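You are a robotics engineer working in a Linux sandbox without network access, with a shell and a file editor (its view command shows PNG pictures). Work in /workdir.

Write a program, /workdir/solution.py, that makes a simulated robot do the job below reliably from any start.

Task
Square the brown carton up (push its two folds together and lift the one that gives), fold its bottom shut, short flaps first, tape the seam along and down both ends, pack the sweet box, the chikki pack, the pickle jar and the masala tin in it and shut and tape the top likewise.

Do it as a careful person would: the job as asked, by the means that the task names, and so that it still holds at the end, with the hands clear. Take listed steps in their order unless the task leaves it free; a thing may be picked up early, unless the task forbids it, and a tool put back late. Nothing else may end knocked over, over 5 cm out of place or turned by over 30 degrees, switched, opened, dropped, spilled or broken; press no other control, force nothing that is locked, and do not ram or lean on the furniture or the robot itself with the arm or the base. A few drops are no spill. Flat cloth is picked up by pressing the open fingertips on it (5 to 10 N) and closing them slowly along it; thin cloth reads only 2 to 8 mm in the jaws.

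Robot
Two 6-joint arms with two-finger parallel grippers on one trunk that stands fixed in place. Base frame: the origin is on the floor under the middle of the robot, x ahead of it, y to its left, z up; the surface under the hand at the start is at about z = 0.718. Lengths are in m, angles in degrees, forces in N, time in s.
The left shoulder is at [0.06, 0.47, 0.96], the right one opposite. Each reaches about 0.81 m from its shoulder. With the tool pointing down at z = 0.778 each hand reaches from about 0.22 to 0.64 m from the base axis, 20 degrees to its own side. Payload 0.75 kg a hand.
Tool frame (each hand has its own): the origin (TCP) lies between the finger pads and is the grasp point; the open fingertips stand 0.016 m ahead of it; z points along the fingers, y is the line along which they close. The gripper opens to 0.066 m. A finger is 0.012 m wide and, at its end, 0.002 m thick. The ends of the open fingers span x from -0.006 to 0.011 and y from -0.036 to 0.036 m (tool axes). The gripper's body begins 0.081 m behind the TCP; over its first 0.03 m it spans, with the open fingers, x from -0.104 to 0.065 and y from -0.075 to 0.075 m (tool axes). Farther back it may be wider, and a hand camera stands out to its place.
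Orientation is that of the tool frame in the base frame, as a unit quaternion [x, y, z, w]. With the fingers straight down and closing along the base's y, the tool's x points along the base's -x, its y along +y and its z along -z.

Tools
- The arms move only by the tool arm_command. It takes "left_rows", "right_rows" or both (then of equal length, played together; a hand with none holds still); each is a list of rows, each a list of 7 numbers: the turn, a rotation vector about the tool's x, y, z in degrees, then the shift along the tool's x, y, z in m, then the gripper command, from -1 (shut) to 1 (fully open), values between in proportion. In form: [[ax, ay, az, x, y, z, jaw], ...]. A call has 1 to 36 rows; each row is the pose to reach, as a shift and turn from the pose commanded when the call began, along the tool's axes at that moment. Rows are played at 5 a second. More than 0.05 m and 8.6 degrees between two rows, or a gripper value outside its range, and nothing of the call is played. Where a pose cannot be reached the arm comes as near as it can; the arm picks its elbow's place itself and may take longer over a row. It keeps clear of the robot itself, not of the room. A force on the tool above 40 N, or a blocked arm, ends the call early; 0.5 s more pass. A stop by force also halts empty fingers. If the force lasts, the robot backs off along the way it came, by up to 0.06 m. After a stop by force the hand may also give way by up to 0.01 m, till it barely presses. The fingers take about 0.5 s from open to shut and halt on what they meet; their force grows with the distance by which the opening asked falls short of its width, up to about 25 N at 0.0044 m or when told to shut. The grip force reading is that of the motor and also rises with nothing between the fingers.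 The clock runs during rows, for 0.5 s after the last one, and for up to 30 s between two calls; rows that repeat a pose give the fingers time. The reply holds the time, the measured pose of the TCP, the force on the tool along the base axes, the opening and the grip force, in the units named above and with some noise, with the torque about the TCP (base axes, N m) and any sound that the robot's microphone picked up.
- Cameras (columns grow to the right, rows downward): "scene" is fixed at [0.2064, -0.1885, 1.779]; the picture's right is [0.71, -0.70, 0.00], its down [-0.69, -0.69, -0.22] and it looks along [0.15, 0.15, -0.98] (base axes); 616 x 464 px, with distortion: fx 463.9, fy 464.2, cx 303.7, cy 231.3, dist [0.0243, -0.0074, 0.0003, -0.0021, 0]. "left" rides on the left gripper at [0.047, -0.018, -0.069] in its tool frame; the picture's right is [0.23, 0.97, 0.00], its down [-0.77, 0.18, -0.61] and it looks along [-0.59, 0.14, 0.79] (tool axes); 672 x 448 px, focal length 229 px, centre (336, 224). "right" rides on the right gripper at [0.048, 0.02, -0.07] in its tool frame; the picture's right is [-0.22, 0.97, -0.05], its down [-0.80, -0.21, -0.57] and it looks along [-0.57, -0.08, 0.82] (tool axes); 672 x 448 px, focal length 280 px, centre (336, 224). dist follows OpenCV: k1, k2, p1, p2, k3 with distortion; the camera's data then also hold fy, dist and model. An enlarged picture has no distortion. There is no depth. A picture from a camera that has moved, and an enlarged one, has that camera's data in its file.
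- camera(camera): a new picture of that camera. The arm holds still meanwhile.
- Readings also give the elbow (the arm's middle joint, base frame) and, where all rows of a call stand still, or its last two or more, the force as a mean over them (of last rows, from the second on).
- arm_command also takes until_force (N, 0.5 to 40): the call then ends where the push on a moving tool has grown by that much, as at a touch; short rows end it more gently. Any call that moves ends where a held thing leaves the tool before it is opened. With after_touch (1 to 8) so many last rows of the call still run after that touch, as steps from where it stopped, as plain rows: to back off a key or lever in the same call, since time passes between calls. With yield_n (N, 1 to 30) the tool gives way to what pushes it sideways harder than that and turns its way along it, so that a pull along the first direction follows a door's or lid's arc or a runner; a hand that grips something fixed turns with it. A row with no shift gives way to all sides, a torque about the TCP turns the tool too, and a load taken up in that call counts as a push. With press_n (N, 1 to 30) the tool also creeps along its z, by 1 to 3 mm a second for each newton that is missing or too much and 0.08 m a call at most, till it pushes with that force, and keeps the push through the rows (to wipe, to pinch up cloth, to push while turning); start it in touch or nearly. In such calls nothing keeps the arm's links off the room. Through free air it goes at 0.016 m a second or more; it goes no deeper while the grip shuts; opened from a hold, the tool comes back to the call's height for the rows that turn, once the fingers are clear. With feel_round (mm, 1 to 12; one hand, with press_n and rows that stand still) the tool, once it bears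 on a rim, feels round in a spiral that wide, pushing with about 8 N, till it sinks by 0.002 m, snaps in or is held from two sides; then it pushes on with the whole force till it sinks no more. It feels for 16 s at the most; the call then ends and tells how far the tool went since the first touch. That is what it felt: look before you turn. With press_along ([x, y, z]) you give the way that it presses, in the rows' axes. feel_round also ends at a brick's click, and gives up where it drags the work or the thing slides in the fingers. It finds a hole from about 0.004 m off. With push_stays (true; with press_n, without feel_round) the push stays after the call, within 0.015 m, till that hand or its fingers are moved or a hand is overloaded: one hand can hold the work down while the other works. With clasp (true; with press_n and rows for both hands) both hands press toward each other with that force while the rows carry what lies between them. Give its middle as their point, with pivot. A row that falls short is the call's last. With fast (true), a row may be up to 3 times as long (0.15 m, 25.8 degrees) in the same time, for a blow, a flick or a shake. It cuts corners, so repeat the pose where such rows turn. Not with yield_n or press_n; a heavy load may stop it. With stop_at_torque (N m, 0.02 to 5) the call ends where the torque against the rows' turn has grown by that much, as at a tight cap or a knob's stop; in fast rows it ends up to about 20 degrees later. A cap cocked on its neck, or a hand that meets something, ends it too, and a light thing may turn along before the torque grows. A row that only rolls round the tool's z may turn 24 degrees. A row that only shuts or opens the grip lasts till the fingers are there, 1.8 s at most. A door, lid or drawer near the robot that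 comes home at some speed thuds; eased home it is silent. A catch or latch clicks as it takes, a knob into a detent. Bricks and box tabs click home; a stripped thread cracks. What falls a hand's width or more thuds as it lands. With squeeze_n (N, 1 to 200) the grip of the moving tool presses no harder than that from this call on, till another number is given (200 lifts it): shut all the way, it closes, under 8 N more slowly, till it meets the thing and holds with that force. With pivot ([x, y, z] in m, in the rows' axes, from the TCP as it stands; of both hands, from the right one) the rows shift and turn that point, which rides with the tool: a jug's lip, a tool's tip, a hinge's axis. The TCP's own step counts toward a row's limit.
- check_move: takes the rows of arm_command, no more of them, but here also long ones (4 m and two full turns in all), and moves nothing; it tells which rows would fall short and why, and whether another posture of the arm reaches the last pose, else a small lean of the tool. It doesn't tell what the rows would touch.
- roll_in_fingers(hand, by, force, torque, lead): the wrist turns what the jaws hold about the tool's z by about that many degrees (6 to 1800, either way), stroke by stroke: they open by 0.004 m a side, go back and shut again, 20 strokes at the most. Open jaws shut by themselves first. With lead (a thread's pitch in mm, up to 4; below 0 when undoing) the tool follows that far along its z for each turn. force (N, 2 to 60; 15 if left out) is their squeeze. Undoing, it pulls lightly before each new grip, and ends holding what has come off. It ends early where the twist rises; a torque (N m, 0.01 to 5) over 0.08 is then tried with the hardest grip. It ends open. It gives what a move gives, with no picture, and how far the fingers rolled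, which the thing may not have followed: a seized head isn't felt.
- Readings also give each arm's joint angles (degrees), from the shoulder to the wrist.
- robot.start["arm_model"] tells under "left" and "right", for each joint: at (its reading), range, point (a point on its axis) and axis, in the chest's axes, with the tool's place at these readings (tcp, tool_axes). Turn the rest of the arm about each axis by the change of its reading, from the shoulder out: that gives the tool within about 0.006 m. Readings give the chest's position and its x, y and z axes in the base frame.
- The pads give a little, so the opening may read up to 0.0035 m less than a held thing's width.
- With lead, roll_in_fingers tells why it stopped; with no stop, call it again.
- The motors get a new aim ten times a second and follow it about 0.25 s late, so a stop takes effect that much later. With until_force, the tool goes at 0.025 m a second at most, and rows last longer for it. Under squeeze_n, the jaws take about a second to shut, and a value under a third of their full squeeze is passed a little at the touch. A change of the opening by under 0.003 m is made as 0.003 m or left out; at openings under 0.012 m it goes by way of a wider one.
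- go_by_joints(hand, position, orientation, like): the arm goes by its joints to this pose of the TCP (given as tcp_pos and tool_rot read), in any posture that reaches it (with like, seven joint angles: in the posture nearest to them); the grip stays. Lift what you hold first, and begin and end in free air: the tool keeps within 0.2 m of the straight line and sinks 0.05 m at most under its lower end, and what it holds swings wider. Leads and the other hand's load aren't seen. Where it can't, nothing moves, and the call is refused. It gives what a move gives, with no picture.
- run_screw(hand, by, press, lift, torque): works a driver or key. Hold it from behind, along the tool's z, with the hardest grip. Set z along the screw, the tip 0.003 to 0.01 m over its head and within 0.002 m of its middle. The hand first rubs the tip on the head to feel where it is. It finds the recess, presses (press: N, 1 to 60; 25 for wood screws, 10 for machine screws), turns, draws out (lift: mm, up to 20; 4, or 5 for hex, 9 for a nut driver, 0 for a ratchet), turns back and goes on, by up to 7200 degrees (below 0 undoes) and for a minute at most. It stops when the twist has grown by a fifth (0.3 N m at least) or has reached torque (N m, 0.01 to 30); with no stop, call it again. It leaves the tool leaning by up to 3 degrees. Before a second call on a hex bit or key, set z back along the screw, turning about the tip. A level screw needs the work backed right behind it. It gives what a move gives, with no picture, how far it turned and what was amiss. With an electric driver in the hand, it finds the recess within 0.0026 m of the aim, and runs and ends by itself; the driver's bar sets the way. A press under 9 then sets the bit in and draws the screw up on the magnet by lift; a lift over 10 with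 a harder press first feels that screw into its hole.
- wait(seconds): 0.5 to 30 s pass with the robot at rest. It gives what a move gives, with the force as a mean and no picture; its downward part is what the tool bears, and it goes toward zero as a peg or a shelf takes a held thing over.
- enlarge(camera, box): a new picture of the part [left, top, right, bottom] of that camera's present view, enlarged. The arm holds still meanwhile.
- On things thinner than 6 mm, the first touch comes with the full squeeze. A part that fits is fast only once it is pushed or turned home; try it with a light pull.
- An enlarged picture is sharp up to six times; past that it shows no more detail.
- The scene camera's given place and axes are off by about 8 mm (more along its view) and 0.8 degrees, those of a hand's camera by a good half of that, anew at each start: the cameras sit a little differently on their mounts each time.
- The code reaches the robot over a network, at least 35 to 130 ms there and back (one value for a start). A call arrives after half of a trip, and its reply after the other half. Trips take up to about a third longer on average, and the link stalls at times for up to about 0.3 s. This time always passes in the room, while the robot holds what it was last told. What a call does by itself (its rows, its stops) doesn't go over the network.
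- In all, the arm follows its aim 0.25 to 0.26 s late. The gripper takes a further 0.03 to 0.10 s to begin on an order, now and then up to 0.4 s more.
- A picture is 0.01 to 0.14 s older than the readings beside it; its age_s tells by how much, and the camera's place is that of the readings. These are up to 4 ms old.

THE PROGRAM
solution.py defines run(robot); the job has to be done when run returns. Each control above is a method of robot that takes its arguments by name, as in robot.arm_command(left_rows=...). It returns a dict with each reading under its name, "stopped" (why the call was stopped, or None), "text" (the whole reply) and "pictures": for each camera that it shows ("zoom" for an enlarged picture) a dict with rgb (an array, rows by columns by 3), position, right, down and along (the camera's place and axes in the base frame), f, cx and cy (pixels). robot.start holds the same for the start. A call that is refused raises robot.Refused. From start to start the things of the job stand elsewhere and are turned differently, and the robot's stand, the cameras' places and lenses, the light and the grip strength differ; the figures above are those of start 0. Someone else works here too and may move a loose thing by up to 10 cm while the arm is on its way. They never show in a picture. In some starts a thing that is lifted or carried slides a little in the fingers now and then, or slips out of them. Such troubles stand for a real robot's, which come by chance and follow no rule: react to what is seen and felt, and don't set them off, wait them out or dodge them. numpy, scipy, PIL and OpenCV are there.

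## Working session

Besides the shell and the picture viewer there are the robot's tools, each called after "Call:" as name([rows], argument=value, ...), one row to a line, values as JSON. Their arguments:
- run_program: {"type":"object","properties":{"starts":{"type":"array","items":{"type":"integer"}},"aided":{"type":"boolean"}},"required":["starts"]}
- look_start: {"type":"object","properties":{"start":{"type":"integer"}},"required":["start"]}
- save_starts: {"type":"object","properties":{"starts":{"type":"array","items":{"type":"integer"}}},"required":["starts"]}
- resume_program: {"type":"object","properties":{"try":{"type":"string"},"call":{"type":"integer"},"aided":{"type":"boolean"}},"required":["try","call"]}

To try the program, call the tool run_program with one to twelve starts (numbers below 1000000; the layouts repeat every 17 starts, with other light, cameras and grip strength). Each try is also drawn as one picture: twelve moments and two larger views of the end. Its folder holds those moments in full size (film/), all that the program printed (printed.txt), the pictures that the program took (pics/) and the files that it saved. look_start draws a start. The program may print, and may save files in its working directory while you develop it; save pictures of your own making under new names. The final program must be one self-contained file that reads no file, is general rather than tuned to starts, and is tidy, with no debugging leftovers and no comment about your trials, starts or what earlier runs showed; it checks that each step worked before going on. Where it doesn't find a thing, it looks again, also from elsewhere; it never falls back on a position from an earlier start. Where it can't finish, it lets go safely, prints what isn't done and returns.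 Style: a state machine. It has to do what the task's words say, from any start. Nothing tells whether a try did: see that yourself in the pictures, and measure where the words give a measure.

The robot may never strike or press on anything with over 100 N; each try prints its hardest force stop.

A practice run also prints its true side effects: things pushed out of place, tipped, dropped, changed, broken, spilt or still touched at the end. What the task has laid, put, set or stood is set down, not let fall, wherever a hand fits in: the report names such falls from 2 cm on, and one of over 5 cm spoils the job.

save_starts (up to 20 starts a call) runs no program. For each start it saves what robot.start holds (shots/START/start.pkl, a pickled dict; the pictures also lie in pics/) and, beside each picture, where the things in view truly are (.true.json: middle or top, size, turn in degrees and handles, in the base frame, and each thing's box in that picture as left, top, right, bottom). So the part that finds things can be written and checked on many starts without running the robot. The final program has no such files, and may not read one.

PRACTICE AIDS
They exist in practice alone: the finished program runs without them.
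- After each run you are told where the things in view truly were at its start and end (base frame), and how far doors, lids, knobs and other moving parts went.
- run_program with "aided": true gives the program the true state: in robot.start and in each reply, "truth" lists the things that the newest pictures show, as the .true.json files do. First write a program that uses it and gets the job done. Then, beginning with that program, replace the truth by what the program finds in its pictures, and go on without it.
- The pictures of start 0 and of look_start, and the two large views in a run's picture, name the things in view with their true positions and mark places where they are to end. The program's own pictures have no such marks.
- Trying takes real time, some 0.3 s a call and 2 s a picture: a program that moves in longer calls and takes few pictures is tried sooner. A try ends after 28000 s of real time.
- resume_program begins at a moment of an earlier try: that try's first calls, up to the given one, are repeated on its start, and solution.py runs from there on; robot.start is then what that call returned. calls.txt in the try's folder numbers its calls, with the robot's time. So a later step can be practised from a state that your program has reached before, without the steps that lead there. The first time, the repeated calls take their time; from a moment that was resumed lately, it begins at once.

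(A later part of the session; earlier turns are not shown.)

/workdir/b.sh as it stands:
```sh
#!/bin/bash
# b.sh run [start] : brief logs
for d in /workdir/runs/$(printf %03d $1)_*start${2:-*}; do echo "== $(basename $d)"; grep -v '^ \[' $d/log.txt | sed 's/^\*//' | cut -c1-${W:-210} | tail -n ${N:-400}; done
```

Call:
run_program(starts=[104,108,110,111,117,222,245,224,253], aided=true)

```text
start 104: the program ran to its end; ended at 1030 s after 588 calls; force stops 0; side effects: pickle jar was let fall 2 cm into its place; picture: runs/076_start104/film.png
truly, at the start (base frame, m): brown carton middle [0.467, -0.07, 0.713], turned -84.0 degrees; sweet box middle [0.398, 0.142, 0.728], turned 170.0 degrees; brown carton inside top [0.418, -0.075, 0.79], turned -84.0 degrees; chikki pack middle [0.403, 0.253, 0.725], turned 167.0 degrees; pickle jar middle [0.27, 0.347, 0.74], turned 69.0 degrees; masala tin middle [0.287, 0.13, 0.734], turned -77.0 degrees; brown carton left bottom flap middle [0.374, -0.044, 0.719], turned to 0.0 degrees (shut 90.0, open 0.0); brown carton front bottom flap middle [0.374, -0.079, 0.713], turned to 0.0 degrees (shut 90.0, open 0.0); brown carton left wall middle [0.464, -0.035, 0.719], turned to 2.0 degrees (shut 90.0, open 0.0); brown carton back bottom flap middle [0.388, -0.228, 0.722], turned to 0.0 degrees (shut 90.0, open 0.0); brown carton left top flap middle [0.553, -0.027, 0.719], turned to 0.0 degrees (shut 90.0, open 0.0); brown carton front top flap middle [0.561, -0.061, 0.713], turned to 0.0 degrees (shut 90.0, open 0.0); brown carton back wall middle [0.482, -0.219, 0.722], turned to 178.0 degrees (shut 90.0, open 0.0); brown carton back top flap middle [0.575, -0.21, 0.722], turned to 0.0 degrees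 (shut 90.0, open 0.0)
truly, at the end (base frame, m): brown carton middle [0.359, -0.041, 0.769], turned 159.0 degrees; sweet box middle [0.373, 0.035, 0.732], turned -108.0 degrees; brown carton inside top [0.387, 0.031, 0.719], turned 159.0 degrees; chikki pack middle [0.439, 0.011, 0.732], turned -111.0 degrees; pickle jar middle [0.277, 0.366, 0.74], turned 72.0 degrees; masala tin middle [0.281, 0.225, 0.734], turned -69.0 degrees; brown carton back top flap middle [0.422, 0.14, 0.833], turned to -76.9 degrees (shut 90.0, open 0.0); brown carton right top flap middle [0.279, 0.072, 0.859], turned to 0.0 degrees (shut 90.0, open 0.0); brown carton right wall middle [0.28, 0.072, 0.769], turned to 87.4 degrees (shut 90.0, open 0.0); brown carton back wall middle [0.408, 0.105, 0.769], turned to 92.5 degrees (shut 90.0, open 0.0); brown carton front top flap middle [0.346, -0.076, 0.833], turned to -77.5 degrees (shut 90.0, open 0.0); brown carton right bottom flap middle [0.316, 0.06, 0.718], turned to 92.4 degrees (shut 90.0, open 0.0); brown carton back bottom flap middle [0.395, 0.069, 0.713], turned to 90.3 degrees (shut 90.0, open 0.0); brown carton front bottom flap middle [0.373, -0.005, 0.713], turned to 90.3 degrees (shut 90.0, open 0.0); brown carton left top flap middle [0.489, -0.008, 0.859], turned to -1.5 degrees (shut 90.0, open 0.0); brown carton left bottom flap middle [0.452, 0.004, 0.717], turned to 90.0 degrees (shut 90.0, open 0.0)
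truly, parts that move: brown carton left bottom flap turns from 90 (shut) to 0 (open) degrees: 0 at the start, 0 to 172 on the way, 90 at the end; brown carton front bottom flap turns from 90 (shut) to 0 (open) degrees: 0 at the start, -6.4 to 90.5 on the way, 90.3 at the end; brown carton left wall turns from 90 (shut) to 0 (open) degrees: 2 at the start, 2 to 135 on the way, 87.4 at the end; brown carton back bottom flap turns from 90 (shut) to 0 (open) degrees: 0 at the start, -7.7 to 90.5 on the way, 90.3 at the end; brown carton left top flap turns from 90 (shut) to 0 (open) degrees: 0 at the start, -2.2 to 0 on the way, -1.5 at the end; brown carton front top flap turns from 90 (shut) to 0 (open) degrees: 0 at the start, -150.1 to 1.7 on the way, -77.5 at the end; brown carton back wall turns from 90 (shut) to 0 (open) degrees: 178 at the start, 45 to 178 on the way, 92.5 at the end; brown carton back top flap turns from 90 (shut) to 0 (open) degrees: 0 at the start, -149.2 to 1.6 on the way, -76.9 at the end

start 108: the program ran to its end; ended at 1225 s after 709 calls; force stops 0; side effects: none; picture: runs/076_start108/film.png
truly, at the start (base frame, m): brown carton middle [0.367, -0.234, 0.715], turned -87.0 degrees; sweet box middle [0.343, 0.214, 0.732], turned 165.0 degrees; brown carton inside top [0.317, -0.236, 0.792], turned -87.0 degrees; chikki pack middle [0.452, -0.001, 0.729], turned -155.0 degrees; pickle jar middle [0.335, 0.06, 0.744], turned 174.0 degrees; masala tin middle [0.316, -0.046, 0.738], turned 146.0 degrees; brown carton back wall middle [0.375, -0.383, 0.724], turned to 178.0 degrees (shut 90.0, open 0.0); brown carton back bottom flap middle [0.281, -0.389, 0.724], turned to 0.0 degrees (shut 90.0, open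 0.0); brown carton left wall middle [0.365, -0.199, 0.722], turned to 2.0 degrees (shut 90.0, open 0.0); brown carton front bottom flap middle [0.273, -0.239, 0.715], turned to 0.0 degrees (shut 90.0, open 0.0); brown carton back top flap middle [0.469, -0.378, 0.724], turned to 0.0 degrees (shut 90.0, open 0.0); brown carton left bottom flap middle [0.275, -0.204, 0.722], turned to 0.0 degrees (shut 90.0, open 0.0); brown carton front top flap middle [0.46, -0.228, 0.715], turned to 0.0 degrees (shut 90.0, open 0.0); brown carton left top flap middle [0.454, -0.194, 0.722], turned to 0.0 degrees (shut 90.0, open 0.0); leaflet middle [0.686, -0.353, 0.846], turned -100.0 degrees; red tape gun middle [0.32, -0.668, 0.742], turned 67.0 degrees
truly, at the end (base frame, m): brown carton middle [0.384, -0.149, 0.771], turned 159.0 degrees; red tape gun middle [0.321, -0.67, 0.742], turned 69.0 degrees
truly, parts that move: brown carton back wall turns from 90 (shut) to 0 (open) degrees: 178 at the start, 45 to 178 on the way, 92.6 at the end; brown carton back bottom flap turns from 90 (shut) to 0 (open) degrees: 0 at the start, -7.4 to 90.5 on the way, 90.1 at the end; brown carton left wall turns from 90 (shut) to 0 (open) degrees: 2 at the start, 2 to 135 on the way, 87.4 at the end; brown carton front bottom flap turns from 90 (shut) to 0 (open) degrees: 0 at the start, -7 to 90.5 on the way, 90.1 at the end; brown carton back top flap turns from 90 (shut) to 0 (open) degrees: 0 at the start, -151.1 to 90.7 on the way, 90.6 at the end; brown carton left bottom flap turns from 90 (shut) to 0 (open) degrees: 0 at the start, 0 to 172 on the way, 89.7 at the end; brown carton front top flap turns from 90 (shut) to 0 (open) degrees: 0 at the start, -150.5 to 90.6 on the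 way, 90.6 at the end; brown carton left top flap turns from 90 (shut) to 0 (open) degrees: 0 at the start, -2 to 172 on the way, 101.7 at the end

start 110: the program ran to its end; ended at 1281 s after 728 calls; force stops 0; side effects: none; picture: runs/076_start110/film.png
truly, at the start (base frame, m): brown carton middle [0.489, -0.191, 0.724], turned -106.0 degrees; sweet box middle [0.403, 0.234, 0.741], turned -42.0 degrees; brown carton inside top [0.441, -0.178, 0.801], turned -106.0 degrees; chikki pack middle [0.501, 0.071, 0.736], turned -10.0 degrees; pickle jar middle [0.513, -0.029, 0.753], turned -113.0 degrees; masala tin middle [0.311, 0.059, 0.744], turned -114.0 degrees; brown carton back bottom flap middle [0.358, -0.31, 0.733], turned to 0.0 degrees (shut 90.0, open 0.0); brown carton front bottom flap middle [0.399, -0.166, 0.724], turned to 0.0 degrees (shut 90.0, open 0.0); brown carton left bottom flap middle [0.412, -0.133, 0.731], turned to 0.0 degrees (shut 90.0, open 0.0); brown carton back wall middle [0.448, -0.336, 0.733], turned to 178.0 degrees (shut 90.0, open 0.0); brown carton left wall middle [0.499, -0.158, 0.731], turned to 2.0 degrees (shut 90.0, open 0.0); brown carton back top flap middle [0.539, -0.361, 0.733], turned to 0.0 degrees (shut 90.0, open 0.0); brown carton front top flap middle [0.579, -0.217, 0.724], turned to 0.0 degrees (shut 90.0, open 0.0); brown carton left top flap middle [0.585, -0.182, 0.731], turned to 0.0 degrees (shut 90.0, open 0.0)
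truly, at the end (base frame, m): brown carton middle [0.376, -0.143, 0.78], turned 160.0 degrees; red tape gun middle [0.488, -0.591, 0.751], turned 2.0 degrees
truly, parts that move: brown carton back bottom flap turns from 90 (shut) to 0 (open) degrees: 0 at the start, -6.8 to 90.5 on the way, 90.2 at the end; brown carton front bottom flap turns from 90 (shut) to 0 (open) degrees: 0 at the start, -6.2 to 90.5 on the way, 90.2 at the end; brown carton left bottom flap turns from 90 (shut) to 0 (open) degrees: 0 at the start, 0 to 172 on the way, 89.9 at the end; brown carton back wall turns from 90 (shut) to 0 (open) degrees: 178 at the start, 45 to 178 on the way, 92.6 at the end; brown carton left wall turns from 90 (shut) to 0 (open) degrees: 2 at the start, 2 to 135 on the way, 87.4 at the end; brown carton back top flap turns from 90 (shut) to 0 (open) degrees: 0 at the start, -151.6 to 90.6 on the way, 90.6 at the end; brown carton front top flap turns from 90 (shut) to 0 (open) degrees: 0 at the start, -148.1 to 90.6 on the way, 90.5 at the end; brown carton left top flap turns from 90 (shut) to 0 (open) degrees: 0 at the start, -4 to 172 on the way, 102 at the end

start 111: the program ran to its end; ended at 952 s after 551 calls; force stops 0; side effects: none; picture: runs/076_start111/film.png
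truly, at the start (base frame, m): brown carton middle [0.404, -0.128, 0.723], turned -53.0 degrees; sweet box middle [0.448, 0.233, 0.741], turned 128.0 degrees; brown carton inside top [0.364, -0.158, 0.8], turned -53.0 degrees; chikki pack middle [0.581, 0.071, 0.737], turned -64.0 degrees; pickle jar middle [0.313, 0.077, 0.748], turned 162.0 degrees; masala tin middle [0.342, 0.239, 0.746], turned -35.0 degrees; brown carton left wall middle [0.382, -0.1, 0.73], turned to 2.0 degrees (shut 90.0, open 0.0); brown carton left bottom flap middle [0.311, -0.155, 0.73], turned to 0.0 degrees (shut 90.0, open 0.0); brown carton front bottom flap middle [0.329, -0.185, 0.723], turned to 0.0 degrees (shut 90.0, open 0.0); brown carton back wall middle [0.494, -0.248, 0.733], turned to 178.0 degrees (shut 90.0, open 0.0); brown carton back bottom flap middle [0.419, -0.305, 0.733], turned to 0.0 degrees (shut 90.0, open 0.0); brown carton left top flap middle [0.454, -0.046, 0.73], turned to 0.0 degrees (shut 90.0, open 0.0); brown carton front top flap middle [0.478, -0.072, 0.723], turned to 0.0 degrees (shut 90.0, open 0.0); brown carton right bottom flap middle [0.444, -0.33, 0.726], turned to -0.0 degrees (shut 90.0, open 0.0); brown carton back top flap middle [0.569, -0.191, 0.733], turned to 0.0 degrees (shut 90.0, open 0.0); red tape gun middle [0.356, -0.467, 0.751], turned -58.0 degrees
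truly, at the end (base frame, m): brown carton middle [0.369, -0.165, 0.853], turned -14.0 degrees; sweet box middle [0.492, 0.285, 0.741], turned -30.0 degrees; brown carton inside top [0.388, -0.091, 0.903], turned -14.0 degrees; chikki pack middle [0.599, 0.322, 0.737], turned -30.0 degrees; pickle jar middle [0.349, 0.332, 0.748], turned -166.0 degrees; masala tin middle [0.421, 0.381, 0.746], turned 0.0 degrees; brown carton front bottom flap middle [0.379, -0.128, 0.909], turned to 90.3 degrees (shut 90.0, open 0.0); brown carton left bottom flap middle [0.319, -0.075, 0.901], turned to 95.4 degrees (shut 90.0, open 0.0); brown carton left wall middle [0.283, -0.064, 0.853], turned to 87.5 degrees (shut 90.0, open 0.0); brown carton back bottom flap middle [0.404, -0.055, 0.909], turned to 90.4 degrees (shut 90.0, open 0.0); brown carton right bottom flap middle [0.463, -0.108, 0.901], turned to 95.4 degrees (shut 90.0, open 0.0); brown carton front top flap middle [0.369, -0.165, 0.759], turned to 0.8 degrees (shut 90.0, open 0.0); brown carton right wall middle [0.5, -0.119, 0.853], turned to 87.5 degrees (shut 90.0, open 0.0); brown carton back wall middle [0.413, -0.018, 0.853], turned to 92.5 degrees (shut 90.0, open 0.0); brown carton left top flap middle [0.283, -0.064, 0.763], turned to 0.0 degrees (shut 90.0, open 0.0); brown carton right top flap middle [0.5, -0.119, 0.763], turned to -0.0 degrees (shut 90.0, open 0.0)
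truly, parts that move: brown carton left wall turns from 90 (shut) to 0 (open) degrees: 2 at the start, 2 to 135 on the way, 87.5 at the end; brown carton left bottom flap turns from 90 (shut) to 0 (open) degrees: 0 at the start, 0 to 172 on the way, 95.4 at the end; brown carton front bottom flap turns from 90 (shut) to 0 (open) degrees: 0 at the start, -6.3 to 90.5 on the way, 90.3 at the end; brown carton back wall turns from 90 (shut) to 0 (open) degrees: 178 at the start, 45 to 178 on the way, 92.5 at the end; brown carton back bottom flap turns from 90 (shut) to 0 (open) degrees: 0 at the start, -6.3 to 90.5 on the way, 90.4 at the end; brown carton left top flap turns from 90 (shut) to 0 (open) degrees: 0 at the start, 0 to 0 on the way, 0 at the end; brown carton front top flap turns from 90 (shut) to 0 (open) degrees: 0 at the start, -0.6 to 2.2 on the way, 0.8 at the end; brown carton right bottom flap turns from 90 (shut) to 0 (open) degrees: -0 at the start, -0 to 172 on the way, 95.4 at the end

start 117: the program ran to its end; ended at 1344 s after 781 calls; force stops 0; side effects: none; picture: runs/076_start117/film.png
truly, at the start (base frame, m): brown carton middle [0.335, -0.193, 0.727], turned -95.0 degrees; sweet box middle [0.401, 0.081, 0.744], turned -108.0 degrees; brown carton inside top [0.286, -0.189, 0.804], turned -95.0 degrees; chikki pack middle [0.55, 0.261, 0.74], turned -111.0 degrees; pickle jar middle [0.592, 0.032, 0.756], turned 100.0 degrees; masala tin middle [0.318, 0.06, 0.747], turned 114.0 degrees; brown carton left wall middle [0.339, -0.158, 0.734], turned to 2.0 degrees (shut 90.0, open 0.0); brown carton back wall middle [0.322, -0.342, 0.736], turned to 178.0 degrees (shut 90.0, open 0.0); brown carton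 front top flap middle [0.429, -0.201, 0.727], turned to 0.0 degrees (shut 90.0, open 0.0); brown carton left top flap middle [0.428, -0.166, 0.734], turned to 0.0 degrees (shut 90.0, open 0.0); brown carton back top flap middle [0.416, -0.351, 0.736], turned to 0.0 degrees (shut 90.0, open 0.0); brown carton front bottom flap middle [0.242, -0.185, 0.727], turned to 0.0 degrees (shut 90.0, open 0.0); brown carton left bottom flap middle [0.249, -0.15, 0.734], turned to 0.0 degrees (shut 90.0, open 0.0); brown carton back bottom flap middle [0.229, -0.334, 0.736], turned to 0.0 degrees (shut 90.0, open 0.0); brown carton right wall middle [0.319, -0.378, 0.73], turned to 2.0 degrees (shut 90.0, open 0.0); brown carton right top flap middle [0.409, -0.385, 0.73], turned to -0.0 degrees (shut 90.0, open 0.0)
truly, at the end (base frame, m): brown carton middle [0.377, -0.144, 0.783], turned 160.0 degrees; brown carton front top flap middle [0.39, -0.108, 0.838], turned to 90.5 degrees (shut 90.0, open 0.0); brown carton left top flap middle [0.469, -0.098, 0.827], turned to 101.9 degrees (shut 90.0, open 0.0)
truly, parts that move: brown carton left wall turns from 90 (shut) to 0 (open) degrees: 2 at the start, 2 to 135 on the way, 87.4 at the end; brown carton back wall turns from 90 (shut) to 0 (open) degrees: 178 at the start, 45 to 178 on the way, 92.6 at the end; brown carton front top flap turns from 90 (shut) to 0 (open) degrees: 0 at the start, -151.2 to 90.6 on the way, 90.5 at the end; brown carton left top flap turns from 90 (shut) to 0 (open) degrees: 0 at the start, -3.5 to 172 on the way, 101.9 at the end; brown carton back top flap turns from 90 (shut) to 0 (open) degrees: 0 at the start, -153 to 90.6 on the way, 90.6 at the end; brown carton front bottom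 flap turns from 90 (shut) to 0 (open) degrees: 0 at the start, -6 to 90.5 on the way, 90 at the end; brown carton left bottom flap turns from 90 (shut) to 0 (open) degrees: 0 at the start, 0 to 172 on the way, 89.8 at the end; brown carton back bottom flap turns from 90 (shut) to 0 (open) degrees: 0 at the start, -6.3 to 90.5 on the way, 90.1 at the end

start 222: the program ran to its end; ended at 1338 s after 763 calls; force stops 0; side effects: none; picture: runs/076_start222/film.png
truly, at the start (base frame, m): brown carton middle [0.385, -0.137, 0.714], turned -73.0 degrees; sweet box middle [0.473, 0.232, 0.731], turned -130.0 degrees; brown carton inside top [0.337, -0.151, 0.791], turned -73.0 degrees; chikki pack middle [0.352, 0.102, 0.726], turned 86.0 degrees; pickle jar middle [0.338, 0.236, 0.741], turned 166.0 degrees; masala tin middle [0.51, 0.071, 0.734], turned -53.0 degrees; brown carton left bottom flap middle [0.288, -0.129, 0.721], turned to 0.0 degrees (shut 90.0, open 0.0); brown carton left wall middle [0.374, -0.103, 0.721], turned to 2.0 degrees (shut 90.0, open 0.0); brown carton front bottom flap middle [0.295, -0.164, 0.714], turned to 0.0 degrees (shut 90.0, open 0.0); brown carton left top flap middle [0.46, -0.077, 0.721], turned to 0.0 degrees (shut 90.0, open 0.0); brown carton back bottom flap middle [0.339, -0.307, 0.723], turned to 0.0 degrees (shut 90.0, open 0.0); brown carton front top flap middle [0.474, -0.109, 0.714], turned to 0.0 degrees (shut 90.0, open 0.0); brown carton back wall middle [0.428, -0.28, 0.723], turned to 178.0 degrees (shut 90.0, open 0.0); brown carton right bottom flap middle [0.353, -0.34, 0.717], turned to -0.0 degrees (shut 90.0, open 0.0); brown carton right wall middle [0.439, -0.314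, 0.717], turned to 2.0 degrees (shut 90.0, open 0.0); brown carton back top flap middle [0.518, -0.252, 0.723], turned to 0.0 degrees (shut 90.0, open 0.0)
truly, at the end (base frame, m): brown carton middle [0.376, -0.151, 0.77], turned 159.0 degrees; brown carton front top flap middle [0.39, -0.115, 0.825], turned to 90.5 degrees (shut 90.0, open 0.0); brown carton right top flap middle [0.331, -0.05, 0.814], turned to 102.0 degrees (shut 90.0, open 0.0); brown carton back top flap middle [0.411, -0.041, 0.825], turned to 90.6 degrees (shut 90.0, open 0.0); brown carton left top flap middle [0.47, -0.106, 0.814], turned to 102.0 degrees (shut 90.0, open 0.0); brown carton right wall middle [0.296, -0.038, 0.77], turned to 87.5 degrees (shut 90.0, open 0.0)
truly, parts that move: brown carton left bottom flap turns from 90 (shut) to 0 (open) degrees: 0 at the start, 0 to 172 on the way, 89.8 at the end; brown carton left wall turns from 90 (shut) to 0 (open) degrees: 2 at the start, 2 to 135 on the way, 87.5 at the end; brown carton front bottom flap turns from 90 (shut) to 0 (open) degrees: 0 at the start, -6.7 to 90.5 on the way, 90 at the end; brown carton left top flap turns from 90 (shut) to 0 (open) degrees: 0 at the start, -4.1 to 172 on the way, 102 at the end; brown carton back bottom flap turns from 90 (shut) to 0 (open) degrees: 0 at the start, -7 to 90.5 on the way, 90.1 at the end; brown carton front top flap turns from 90 (shut) to 0 (open) degrees: 0 at the start, -149.9 to 90.6 on the way, 90.5 at the end; brown carton back wall turns from 90 (shut) to 0 (open) degrees: 178 at the start, 45 to 178 on the way, 92.5 at the end; brown carton right bottom flap turns from 90 (shut) to 0 (open) degrees: -0 at the start, -0 to 172 on the way, 89.8 at the end

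start 245: the program ran to its end; ended at 1463 s after 827 calls; force stops 0; side effects: none; picture: runs/076_start245/film.png
truly, at the start (base frame, m): brown carton middle [0.349, -0.116, 0.714], turned -117.0 degrees; sweet box middle [0.434, 0.293, 0.729], turned -114.0 degrees; brown carton inside top [0.305, -0.093, 0.791], turned -117.0 degrees; chikki pack middle [0.531, 0.052, 0.727], turned 132.0 degrees; pickle jar middle [0.368, 0.134, 0.74], turned -144.0 degrees; masala tin middle [0.332, 0.326, 0.734], turned -161.0 degrees; brown carton left wall middle [0.365, -0.085, 0.72], turned to 2.0 degrees (shut 90.0, open 0.0); brown carton left bottom flap middle [0.285, -0.044, 0.72], turned to 0.0 degrees (shut 90.0, open 0.0); brown carton front bottom flap middle [0.266, -0.073, 0.714], turned to 0.0 degrees (shut 90.0, open 0.0); brown carton left top flap middle [0.445, -0.126, 0.72], turned to 0.0 degrees (shut 90.0, open 0.0); brown carton front top flap middle [0.433, -0.159, 0.714], turned to 0.0 degrees (shut 90.0, open 0.0); brown carton back wall middle [0.281, -0.25, 0.723], turned to 178.0 degrees (shut 90.0, open 0.0); brown carton back bottom flap middle [0.198, -0.207, 0.723], turned to 0.0 degrees (shut 90.0, open 0.0); brown carton back top flap middle [0.365, -0.292, 0.723], turned to 0.0 degrees (shut 90.0, open 0.0); brown carton right wall middle [0.265, -0.281, 0.717], turned to 2.0 degrees (shut 90.0, open 0.0); brown carton right top flap middle [0.346, -0.322, 0.717], turned to -0.0 degrees (shut 90.0, open 0.0)
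truly, at the end (base frame, m): brown carton middle [0.381, -0.15, 0.77], turned 159.0 degrees; red tape gun middle [0.289, -0.531, 0.741], turned -75.0 degrees
truly, parts that move: brown carton left wall turns from 90 (shut) to 0 (open) degrees: 2 at the start, 2 to 135 on the way, 87.4 at the end; brown carton left bottom flap turns from 90 (shut) to 0 (open) degrees: 0 at the start, 0 to 172 on the way, 89.7 at the end; brown carton front bottom flap turns from 90 (shut) to 0 (open) degrees: 0 at the start, -6.5 to 90.5 on the way, 90 at the end; brown carton left top flap turns from 90 (shut) to 0 (open) degrees: 0 at the start, -0.8 to 172 on the way, 103.3 at the end; brown carton front top flap turns from 90 (shut) to 0 (open) degrees: 0 at the start, -150 to 90.7 on the way, 90.6 at the end; brown carton back wall turns from 90 (shut) to 0 (open) degrees: 178 at the start, 45 to 178 on the way, 92.6 at the end; brown carton back bottom flap turns from 90 (shut) to 0 (open) degrees: 0 at the start, -7.6 to 90.5 on the way, 90.1 at the end; brown carton back top flap turns from 90 (shut) to 0 (open) degrees: 0 at the start, -152.6 to 90.7 on the way, 90.7 at the end

start 224: the program ran to its end; ended at 1410 s after 798 calls; force stops 0; side effects: none; picture: runs/076_start224/film.png
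truly, at the start (base frame, m): brown carton middle [0.3, -0.236, 0.719], turned -107.0 degrees; sweet box middle [0.39, 0.087, 0.735], turned 22.0 degrees; brown carton inside top [0.253, -0.221, 0.796], turned -107.0 degrees; chikki pack middle [0.502, 0.004, 0.73], turned -170.0 degrees; pickle jar middle [0.365, 0.273, 0.746], turned 153.0 degrees; masala tin middle [0.415, -0.011, 0.741], turned 92.0 degrees; brown carton front top flap middle [0.39, -0.264, 0.719], turned to 0.0 degrees (shut 90.0, open 0.0); brown carton left top flap middle [0.396, -0.229, 0.726], turned to 0.0 degrees (shut 90.0, open 0.0); brown carton back top flap middle [0.345, -0.407, 0.728], turned to 0.0 degrees (shut 90.0, open 0.0); brown carton left wall middle [0.31, -0.202, 0.726], turned to 2.0 degrees (shut 90.0, open 0.0); brown carton back wall middle [0.255, -0.379, 0.728], turned to 178.0 degrees (shut 90.0, open 0.0); brown carton left bottom flap middle [0.224, -0.176, 0.726], turned to 0.0 degrees (shut 90.0, open 0.0); red tape gun middle [0.34, -0.58, 0.746], turned 1.0 degrees; leaflet middle [0.7, -0.212, 0.85], turned -100.0 degrees
truly, at the end (base frame, m): brown carton middle [0.382, -0.152, 0.775], turned 159.0 degrees; red tape gun middle [0.339, -0.582, 0.746], turned 1.0 degrees
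truly, parts that move: brown carton front top flap turns from 90 (shut) to 0 (open) degrees: 0 at the start, -149 to 90.6 on the way, 90.5 at the end; brown carton left top flap turns from 90 (shut) to 0 (open) degrees: 0 at the start, 0 to 172 on the way, 101.9 at the end; brown carton back top flap turns from 90 (shut) to 0 (open) degrees: 0 at the start, -151.3 to 90.7 on the way, 90.6 at the end; brown carton left wall turns from 90 (shut) to 0 (open) degrees: 2 at the start, 2 to 135 on the way, 87.5 at the end; brown carton back wall turns from 90 (shut) to 0 (open) degrees: 178 at the start, 45 to 178 on the way, 92.5 at the end; brown carton left bottom flap turns from 90 (shut) to 0 (open) degrees: 0 at the start, 0 to 172 on the way, 89.9 at the end; brown carton front bottom flap turns from 90 (shut) to 0 (open) degrees: 0 at the start, -6.6 to 90.5 on the way, 90.1 at the end; brown carton back bottom flap turns from 90 (shut) to 0 (open) degrees: 0 at the start, -7.5 to 90.5 on the way, 90.1 at the end

start 253: the program ran to its end; ended at 1267 s after 710 calls; force stops 0; side effects: none; picture: runs/076_start253/film.png
truly, at the start (base frame, m): brown carton middle [0.335, -0.193, 0.727], turned -95.0 degrees; sweet box middle [0.401, 0.081, 0.744], turned -108.0 degrees; brown carton inside top [0.286, -0.189, 0.804], turned -95.0 degrees; chikki pack middle [0.55, 0.261, 0.74], turned -111.0 degrees; pickle jar middle [0.592, 0.032, 0.756], turned 100.0 degrees; masala tin middle [0.318, 0.06, 0.747], turned 114.0 degrees; brown carton back top flap middle [0.416, -0.351, 0.736], turned to 0.0 degrees (shut 90.0, open 0.0); brown carton back wall middle [0.322, -0.342, 0.736], turned to 178.0 degrees (shut 90.0, open 0.0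); brown carton front top flap middle [0.429, -0.201, 0.727], turned to 0.0 degrees (shut 90.0, open 0.0); brown carton back bottom flap middle [0.229, -0.334, 0.736], turned to 0.0 degrees (shut 90.0, open 0.0); brown carton left top flap middle [0.428, -0.166, 0.734], turned to 0.0 degrees (shut 90.0, open 0.0); brown carton left wall middle [0.339, -0.158, 0.734], turned to 2.0 degrees (shut 90.0, open 0.0); brown carton front bottom flap middle [0.242, -0.185, 0.727], turned to 0.0 degrees (shut 90.0, open 0.0); brown carton left bottom flap middle [0.249, -0.15, 0.734], turned to 0.0 degrees (shut 90.0, open 0.0); red tape gun middle [0.44, -0.599, 0.754], turned 42.0 degrees
truly, at the end (base frame, m): brown carton middle [0.351, -0.033, 0.783], turned 162.0 degrees; sweet box middle [0.363, 0.046, 0.749], turned -108.0 degrees; chikki pack middle [0.431, 0.018, 0.747], turned 74.0 degrees; pickle jar middle [0.386, 0.07, 0.797], turned 34.0 degrees; masala tin middle [0.363, 0.007, 0.789], turned 63.0 degrees; brown carton right top flap middle [0.302, 0.066, 0.826], turned to 102.1 degrees (shut 90.0, open 0.0); brown carton left top flap middle [0.442, 0.016, 0.828], turned to 99.6 degrees (shut 90.0, open 0.0); brown carton right wall middle [0.266, 0.076, 0.783], turned to 87.4 degrees (shut 90.0, open 0.0); brown carton left wall middle [0.478, 0.006, 0.783], turned to 87.4 degrees (shut 90.0, open 0.0); brown carton right bottom flap middle [0.303, 0.065, 0.731], turned to 89.8 degrees (shut 90.0, open 0.0); brown carton front top flap middle [0.339, -0.069, 0.847], turned to -77.2 degrees (shut 90.0, open 0.0); brown carton back top flap middle [0.405, 0.15, 0.846], turned to -78.1 degrees (shut 90.0, open 0.0); brown carton back wall middle [0.393,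 0.115, 0.783], turned to 92.6 degrees (shut 90.0, open 0.0); leaflet middle [0.778, -0.271, 0.858], turned -87.0 degrees
truly, parts that move: brown carton back top flap turns from 90 (shut) to 0 (open) degrees: 0 at the start, -152.2 to 2.1 on the way, -78.1 at the end; brown carton back wall turns from 90 (shut) to 0 (open) degrees: 178 at the start, 45 to 178 on the way, 92.6 at the end; brown carton front top flap turns from 90 (shut) to 0 (open) degrees: 0 at the start, -150.1 to 1.5 on the way, -77.2 at the end; brown carton back bottom flap turns from 90 (shut) to 0 (open) degrees: 0 at the start, -6.3 to 90.5 on the way, 90.1 at the end; brown carton left top flap turns from 90 (shut) to 0 (open) degrees: 0 at the start, -4.5 to 165 on the way, 99.6 at the end; brown carton left wall turns from 90 (shut) to 0 (open) degrees: 2 at the start, 2 to 135 on the way, 87.4 at the end; brown carton front bottom flap turns from 90 (shut) to 0 (open) degrees: 0 at the start, -6.1 to 90.5 on the way, 90.1 at the end; brown carton left bottom flap turns from 90 (shut) to 0 (open) degrees: 0 at the start, 0 to 172 on the way, 89.8 at the end
```

```bash
cd /workdir && R=$(ls runs | tail -1 | cut -c1-3); echo $R; W=200 ./b.sh $((10#$R)) | grep -a '== 0\|!!\|undone\|Error'
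```

```text
076
== 076_start104
[524] !! pack: a move was stopped: stopped in row 1 (left hand): the held thing left the tool; the commanded pose is now the measured one ['pack:2081', 'put_in:2096', 'take:1337', 'move:669', 'play:64
[574] !! pack: a move was stopped: stopped in row 2 (left hand): the held thing left the tool; the commanded pose is now the measured one ['pack:2081', 'put_in:2096', 'take:1337', 'move:669', 'play:64
[577] !! letting go: the pickle jar has slipped out ['let_go:2136', 'set_down:1365', 'check_hold:1343']
[587] !! pack: the pickle jar has been moved ['pack:2081', 'put_in:2096', 'take:1327', 'reach_for:1307', 'look:1301']
[588] undone 4
== 076_start108
[709] undone 0
== 076_start110
[64] !! clear_table: the sweet box has been moved ['clear_table:1659', 'make_room:1651', 'move_aside:1440', 'take:1327', 'reach_for:1310', 'look:1301']
[728] undone 0
== 076_start111
[119] !! clear_table: the masala tin has been moved ['clear_table:1659', 'make_room:1653', '<genexpr>:1653', 'move_aside:1440', 'take:1327', 'reach_for:1310', 'look:1301']
[524] !! turn_over: the pickle jar is not to be found ['turn_over:2011', 'seek:1290']
[551] !! turn_over: the pickle jar is not to be found ['turn_over:2011', 'seek:1290']
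[551] undone 6
== 076_start117
[781] undone 0
== 076_start222
[763] undone 0
== 076_start224
[505] !! pack: the sweet box has been moved ['pack:2081', 'put_in:2096', 'take:1327', 'reach_for:1310', 'look:1301']
[798] undone 0
== 076_start245
[672] !! fold_top_shorts: a short flap was not creased ['fold_top_shorts:1872', 'crease:1827']
[827] undone 0
== 076_start253
[661] !! fold_top_shorts: a short flap was not creased ['fold_top_shorts:1872', 'crease:1827']
[683] !! fold_top_shorts: a short flap was not creased ['fold_top_shorts:1872', 'crease:1827']
[706] !! fold_top_shorts: a short flap was not creased ['fold_top_shorts:1872', 'crease:1827']
[710] undone 2
```

```bash
cd /workdir && cat l.sh; W=190 ./b.sh 76 104 | tail -42; ./l.sh 76 104 516 528 | cut -c1-230;  ./l.sh 76 104 568 578 | cut -c1-230
```

```text
#!/bin/bash
# l.sh run start from to : full log lines
awk -v a=$3 -v b=$4 '{n=$0; sub(/^.\[/,"",n); n=n+0; if(n>=a&&n<=b)print}' /workdir/runs/$(printf %03d $1)_*start$2/log.txt | grep -av '\] pic \|TEXT stopped' | cut -c2-${W:-200}
[395]   held p101 tape gun s0.75 (0 3 -1) [ 1.3 -0.2 -0.8] err (0 0 1)
[400]   held p102 tape gun s0.77 (-0 3 -2) [ 3.3 -0.7 -3.8] err (2 1 2)
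[409] HEARD snap
[416]   held p103 tape gun s0.71 (-2 2 -3) [ 1.7 -0.1 -0.5] err (-2 0 -1)
[420] #20 check_tape t=734
[425]   see12 p104 (382 -92) [-15  93  88  90  85  89  -2   1   2   0] s0.97 err(0 -1 -0) max5 | BBF=90 FBF=90 LBF=96 LW=88 RBF=96
[425]   tape p104 [87 84 85 88 89 88 84 82 87 85 85]
[427]   tape p107 [93 94 94]
[430]   tape p108 [40 37 39]
[431] #21 turn_over t=761
[437]   see12 p110 (382 -92) [-15  93  88  89  84  89  -2   1   2   0] s0.96 err(-0 -1 -0) max5 | BBF=90 FBF=90 LBF=96 LW=88 RBF=96
[450] #22 spread_longs t=811
[456]   see8 p114 (382 31) [-20  87   2   0   0   0] s0.85 err(0 -1 0) max2 | BBF=90 FBF=90? LBF=92? LW=88? RBF=94
[473] #23 spread_longs t=854
[478]   see8 p118 (383 31) [-21  88 -80   1 -80   0] s0.90 err(1 -0 0) max2 | BBF=90 BTF=-77 FBF=90? FTF=-78 LBF=92? LW=88? RBF=93
[478] #24 pack t=864
[481]   see8 p121 (383 31) [-21  88 -80   1 -80   0] s0.90 err(1 0 0) max2 | BBF=90 BTF=-77 FBF=90? FTF=-78 LBF=92? LW=88? RBF=93
[483]   reach sweet box left (540 260) tilt 0
[494]   held p127 sweet box s0.98 (0 -0 1) [0.2 0.6 0.4] err (-1 2 -0)
[504] #25 pack t=905
[507]   in p128 sweet box (-7 -4) true ('(-7 -2 -93)', 0)
[511]   see8 p129 (383 31) [-21  88 -80   1 -80   0] s0.91 err(1 0 0) max2 | BBF=90 BTF=-77 FBF=90? FTF=-78 LBF=92? LW=88? RBF=93
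[513]   reach chikki pack left (372 284) tilt 0
[524] !! pack: a move was stopped: stopped in row 1 (left hand): the held thing left the tool; the commanded pose is now the measured one ['pack:2081', 'put_in:2096', 'take:1337', 'move:669'
[527] #26 pack t=938
[533]   see8 p135 (383 31) [-21  88 -80   1 -80   0] s0.89 err(1 -0 0) max2 | BBF=90 BTF=-77 FBF=90? FTF=-78 LBF=92? LW=88? RBF=93
[535]   spot p138 chikki pack (6 2 -1) -3
[535]   reach chikki pack left (370 285) tilt 0
[547]   held p141 chikki pack s0.96 (-1 -0 1) [ 0.1  0.3 -0.2] err (-1 3 -0)
[556] #27 pack t=986
[559]   in p142 chikki pack (58 -2) true ('(57 0 -93)', 0)
[563]   see8 p143 (382 32) [-21  88 -80   0 -80   0] s0.91 err(1 -0 0) max2 | BBF=90 BTF=-77 FBF=90? FTF=-78 LBF=90? LW=87? RBF=92
[565]   reach pickle jar left (265 345) tilt 10
[574] !! pack: a move was stopped: stopped in row 2 (left hand): the held thing left the tool; the commanded pose is now the measured one ['pack:2081', 'put_in:2096', 'take:1337', 'move:669'
[577] !! letting go: the pickle jar has slipped out ['let_go:2136', 'set_down:1365', 'check_hold:1343']
[578] #28 pack t=1016
[583]   see8 p149 (382 32) [-21  88 -80  -1 -80   0] s0.90 err(1 0 0) max2 | BBF=90 BTF=-77 FBF=90? FTF=-78 LBF=90? LW=87? RBF=92
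[585]   spot p152 pickle jar (-9 -18 -1) -72
[585]   reach pickle jar left (264 347) tilt 10
[587] !! pack: the pickle jar has been moved ['pack:2081', 'put_in:2096', 'take:1327', 'reach_for:1307', 'look:1301']
[588] #29 pack t=1030
[588] undone 4
[516] reach_for L(360 280 55)e(1 1 -1)w66F(2 -1 5) C(382 32 771) y159 t90 BBF=90 BTF=-77 FBF=90 FTF=-78? LBF=92 LW=88 RBF=93 
[517] reach_for L(357 280 55)e(-2 1 -1)w66F(1 -0 3) C(382 32 771) y159 t90 BBF=90 BTF=-77 FBF=90 FTF=-78? LBF=92 LW=88 RBF=93 
[518] reach_for L(360 279 55)e(1 0 -1)w66F(-2 3 4) C(382 32 771) y159 t90 BBF=90 BTF=-77 FBF=90 FTF=-78? LBF=92 LW=88 RBF=93 
[519]   spot p134 chikki pack (1 1 -1) 0
[520] reach_for L(358 279 23)e(-1 0 1)w66F(-3 3 5) C(382 32 771) y159 t90 BBF=90 BTF=-77 FBF=90 FTF=-78 LBF=92 LW=88 RBF=93 
[521] reach_for L(357 280 11)e(-2 1 0)w66F(-8 6 6) C(382 32 771) y159 t90 BBF=90 BTF=-77 FBF=90 FTF=-78 LBF=92 LW=88 RBF=93 
[522] take L(357 280 11)e(-2 1 -0)w46F(-9 5 4) C(382 32 771) y159 t90 BBF=90 BTF=-77 FBF=90 FTF=-78 LBF=92 LW=88 RBF=93 
[523] take L(356 280 38)e(-3 1 -3)w47F(-0 0 -9) C(382 32 771) y159 t90 BBF=90 BTF=-77 FBF=90 FTF=-78? LBF=92 LW=88 RBF=93 load(364 284 14) y-147 t0
[524] take L(357 279 43)e(-0 0 0)w9F(1 -2 -1) C(382 32 771) y159 t90 BBF=90 BTF=-77 FBF=90 FTF=-78? LBF=92 LW=88 RBF=93 load(364 284 14) y-147 t0
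[524] !! pack: a move was stopped: stopped in row 1 (left hand): the held thing left the tool; the commanded pose is now the measured one ['pack:2081', 'put_in:2096', 'take:1337', 'move:669', 'play:6
[525] release L(357 278 43)e(-0 -0 0)w66F(3 -2 -7) C(382 32 771) y159 t90 BBF=90 BTF=-77 FBF=90 FTF=-78? LBF=92 LW=88 RBF=93 
[526] let_go R(244 -252 358)e(1 -1 -1)w66F(-1 -1 -3) C(382 32 771) y159 t90 BBF=90 BTF=-77 FBF=90 FTF=-78? LBF=92 LW=88 RBF=93 
[527] let_go L(359 277 96)e(1 -1 4)w66F(-1 0 -9) C(382 32 771) y159 t90 BBF=90 BTF=-77 FBF=90 FTF=-78? LBF=92 LW=88 RBF=93 
[527] #26 pack t=938
[568] reach_for L(263 348 84)e(-1 0 1)w66F(-8 5 5) C?(381 32 771) y159 t90 BBF=90 BTF=-77 FBF=90 FTF=-78 LBF=90 LW=87? RBF=92 
[569]   spot p148 pickle jar (-2 1 -1) -69
[570] reach_for L(264 349 50)e(-0 1 0)w66F(2 0 7) C?(381 32 771) y159 t90 BBF=90 BTF=-77 FBF=90 FTF=-78 LBF=90 LW=87? RBF=92 
[571] reach_for L(264 349 39)e(-0 2 1)w66F(0 -1 7) C?(381 32 771) y159 t90 BBF=90 BTF=-77 FBF=90 FTF=-78 LBF=90 LW=87? RBF=92 
[572] take L(264 349 39)e(-0 1 1)w52F(-1 0 6) C?(381 32 771) y159 t90 BBF=90 BTF=-77 FBF=90 FTF=-78 LBF=90 LW=87? RBF=92 
[573] take L(263 349 67)e(-1 2 -1)w52F(-1 0 -14) C?(381 32 771) y159 t90 BBF=90 BTF=-77 FBF=90 FTF=-78 LBF=90 LW=87? RBF=92 load(266 349 56) y68 t0
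[574] take L(263 347 97)e(-0 0 1)w28F(-2 1 -2) C?(381 32 771) y159 t90 BBF=90 BTF=-77 FBF=90 FTF=-78 LBF=90 LW=87? RBF=92 load(273 366 29) y72 t0
[574] !! pack: a move was stopped: stopped in row 2 (left hand): the held thing left the tool; the commanded pose is now the measured one ['pack:2081', 'put_in:2096', 'take:1337', 'move:669', 'play:6
[575] let_go R(244 -252 358)e(1 -1 -1)w66F(-2 -2 -3) C?(381 32 771) y159 t90 BBF=90 BTF=-77 FBF=90 FTF=-78 LBF=90 LW=87? RBF=92 load(273 366 29) y72 t0
[577] set_down L(265 347 90)e(1 -0 1)w0F(0 -2 8) C?(381 32 771) y159 t90 BBF=90 BTF=-77 FBF=90 FTF=-78 LBF=90 LW=87? RBF=92 load(273 366 29) y72 t0
[577] !! letting go: the pickle jar has slipped out ['let_go:2136', 'set_down:1365', 'check_hold:1343']
[578] release L(264 348 88)e(0 0 -0)w66F(1 -1 7) C?(381 32 771) y159 t90 BBF=90 BTF=-77 FBF=90 FTF=-78 LBF=90 LW=87? RBF=92 
[578] #28 pack t=1016
```

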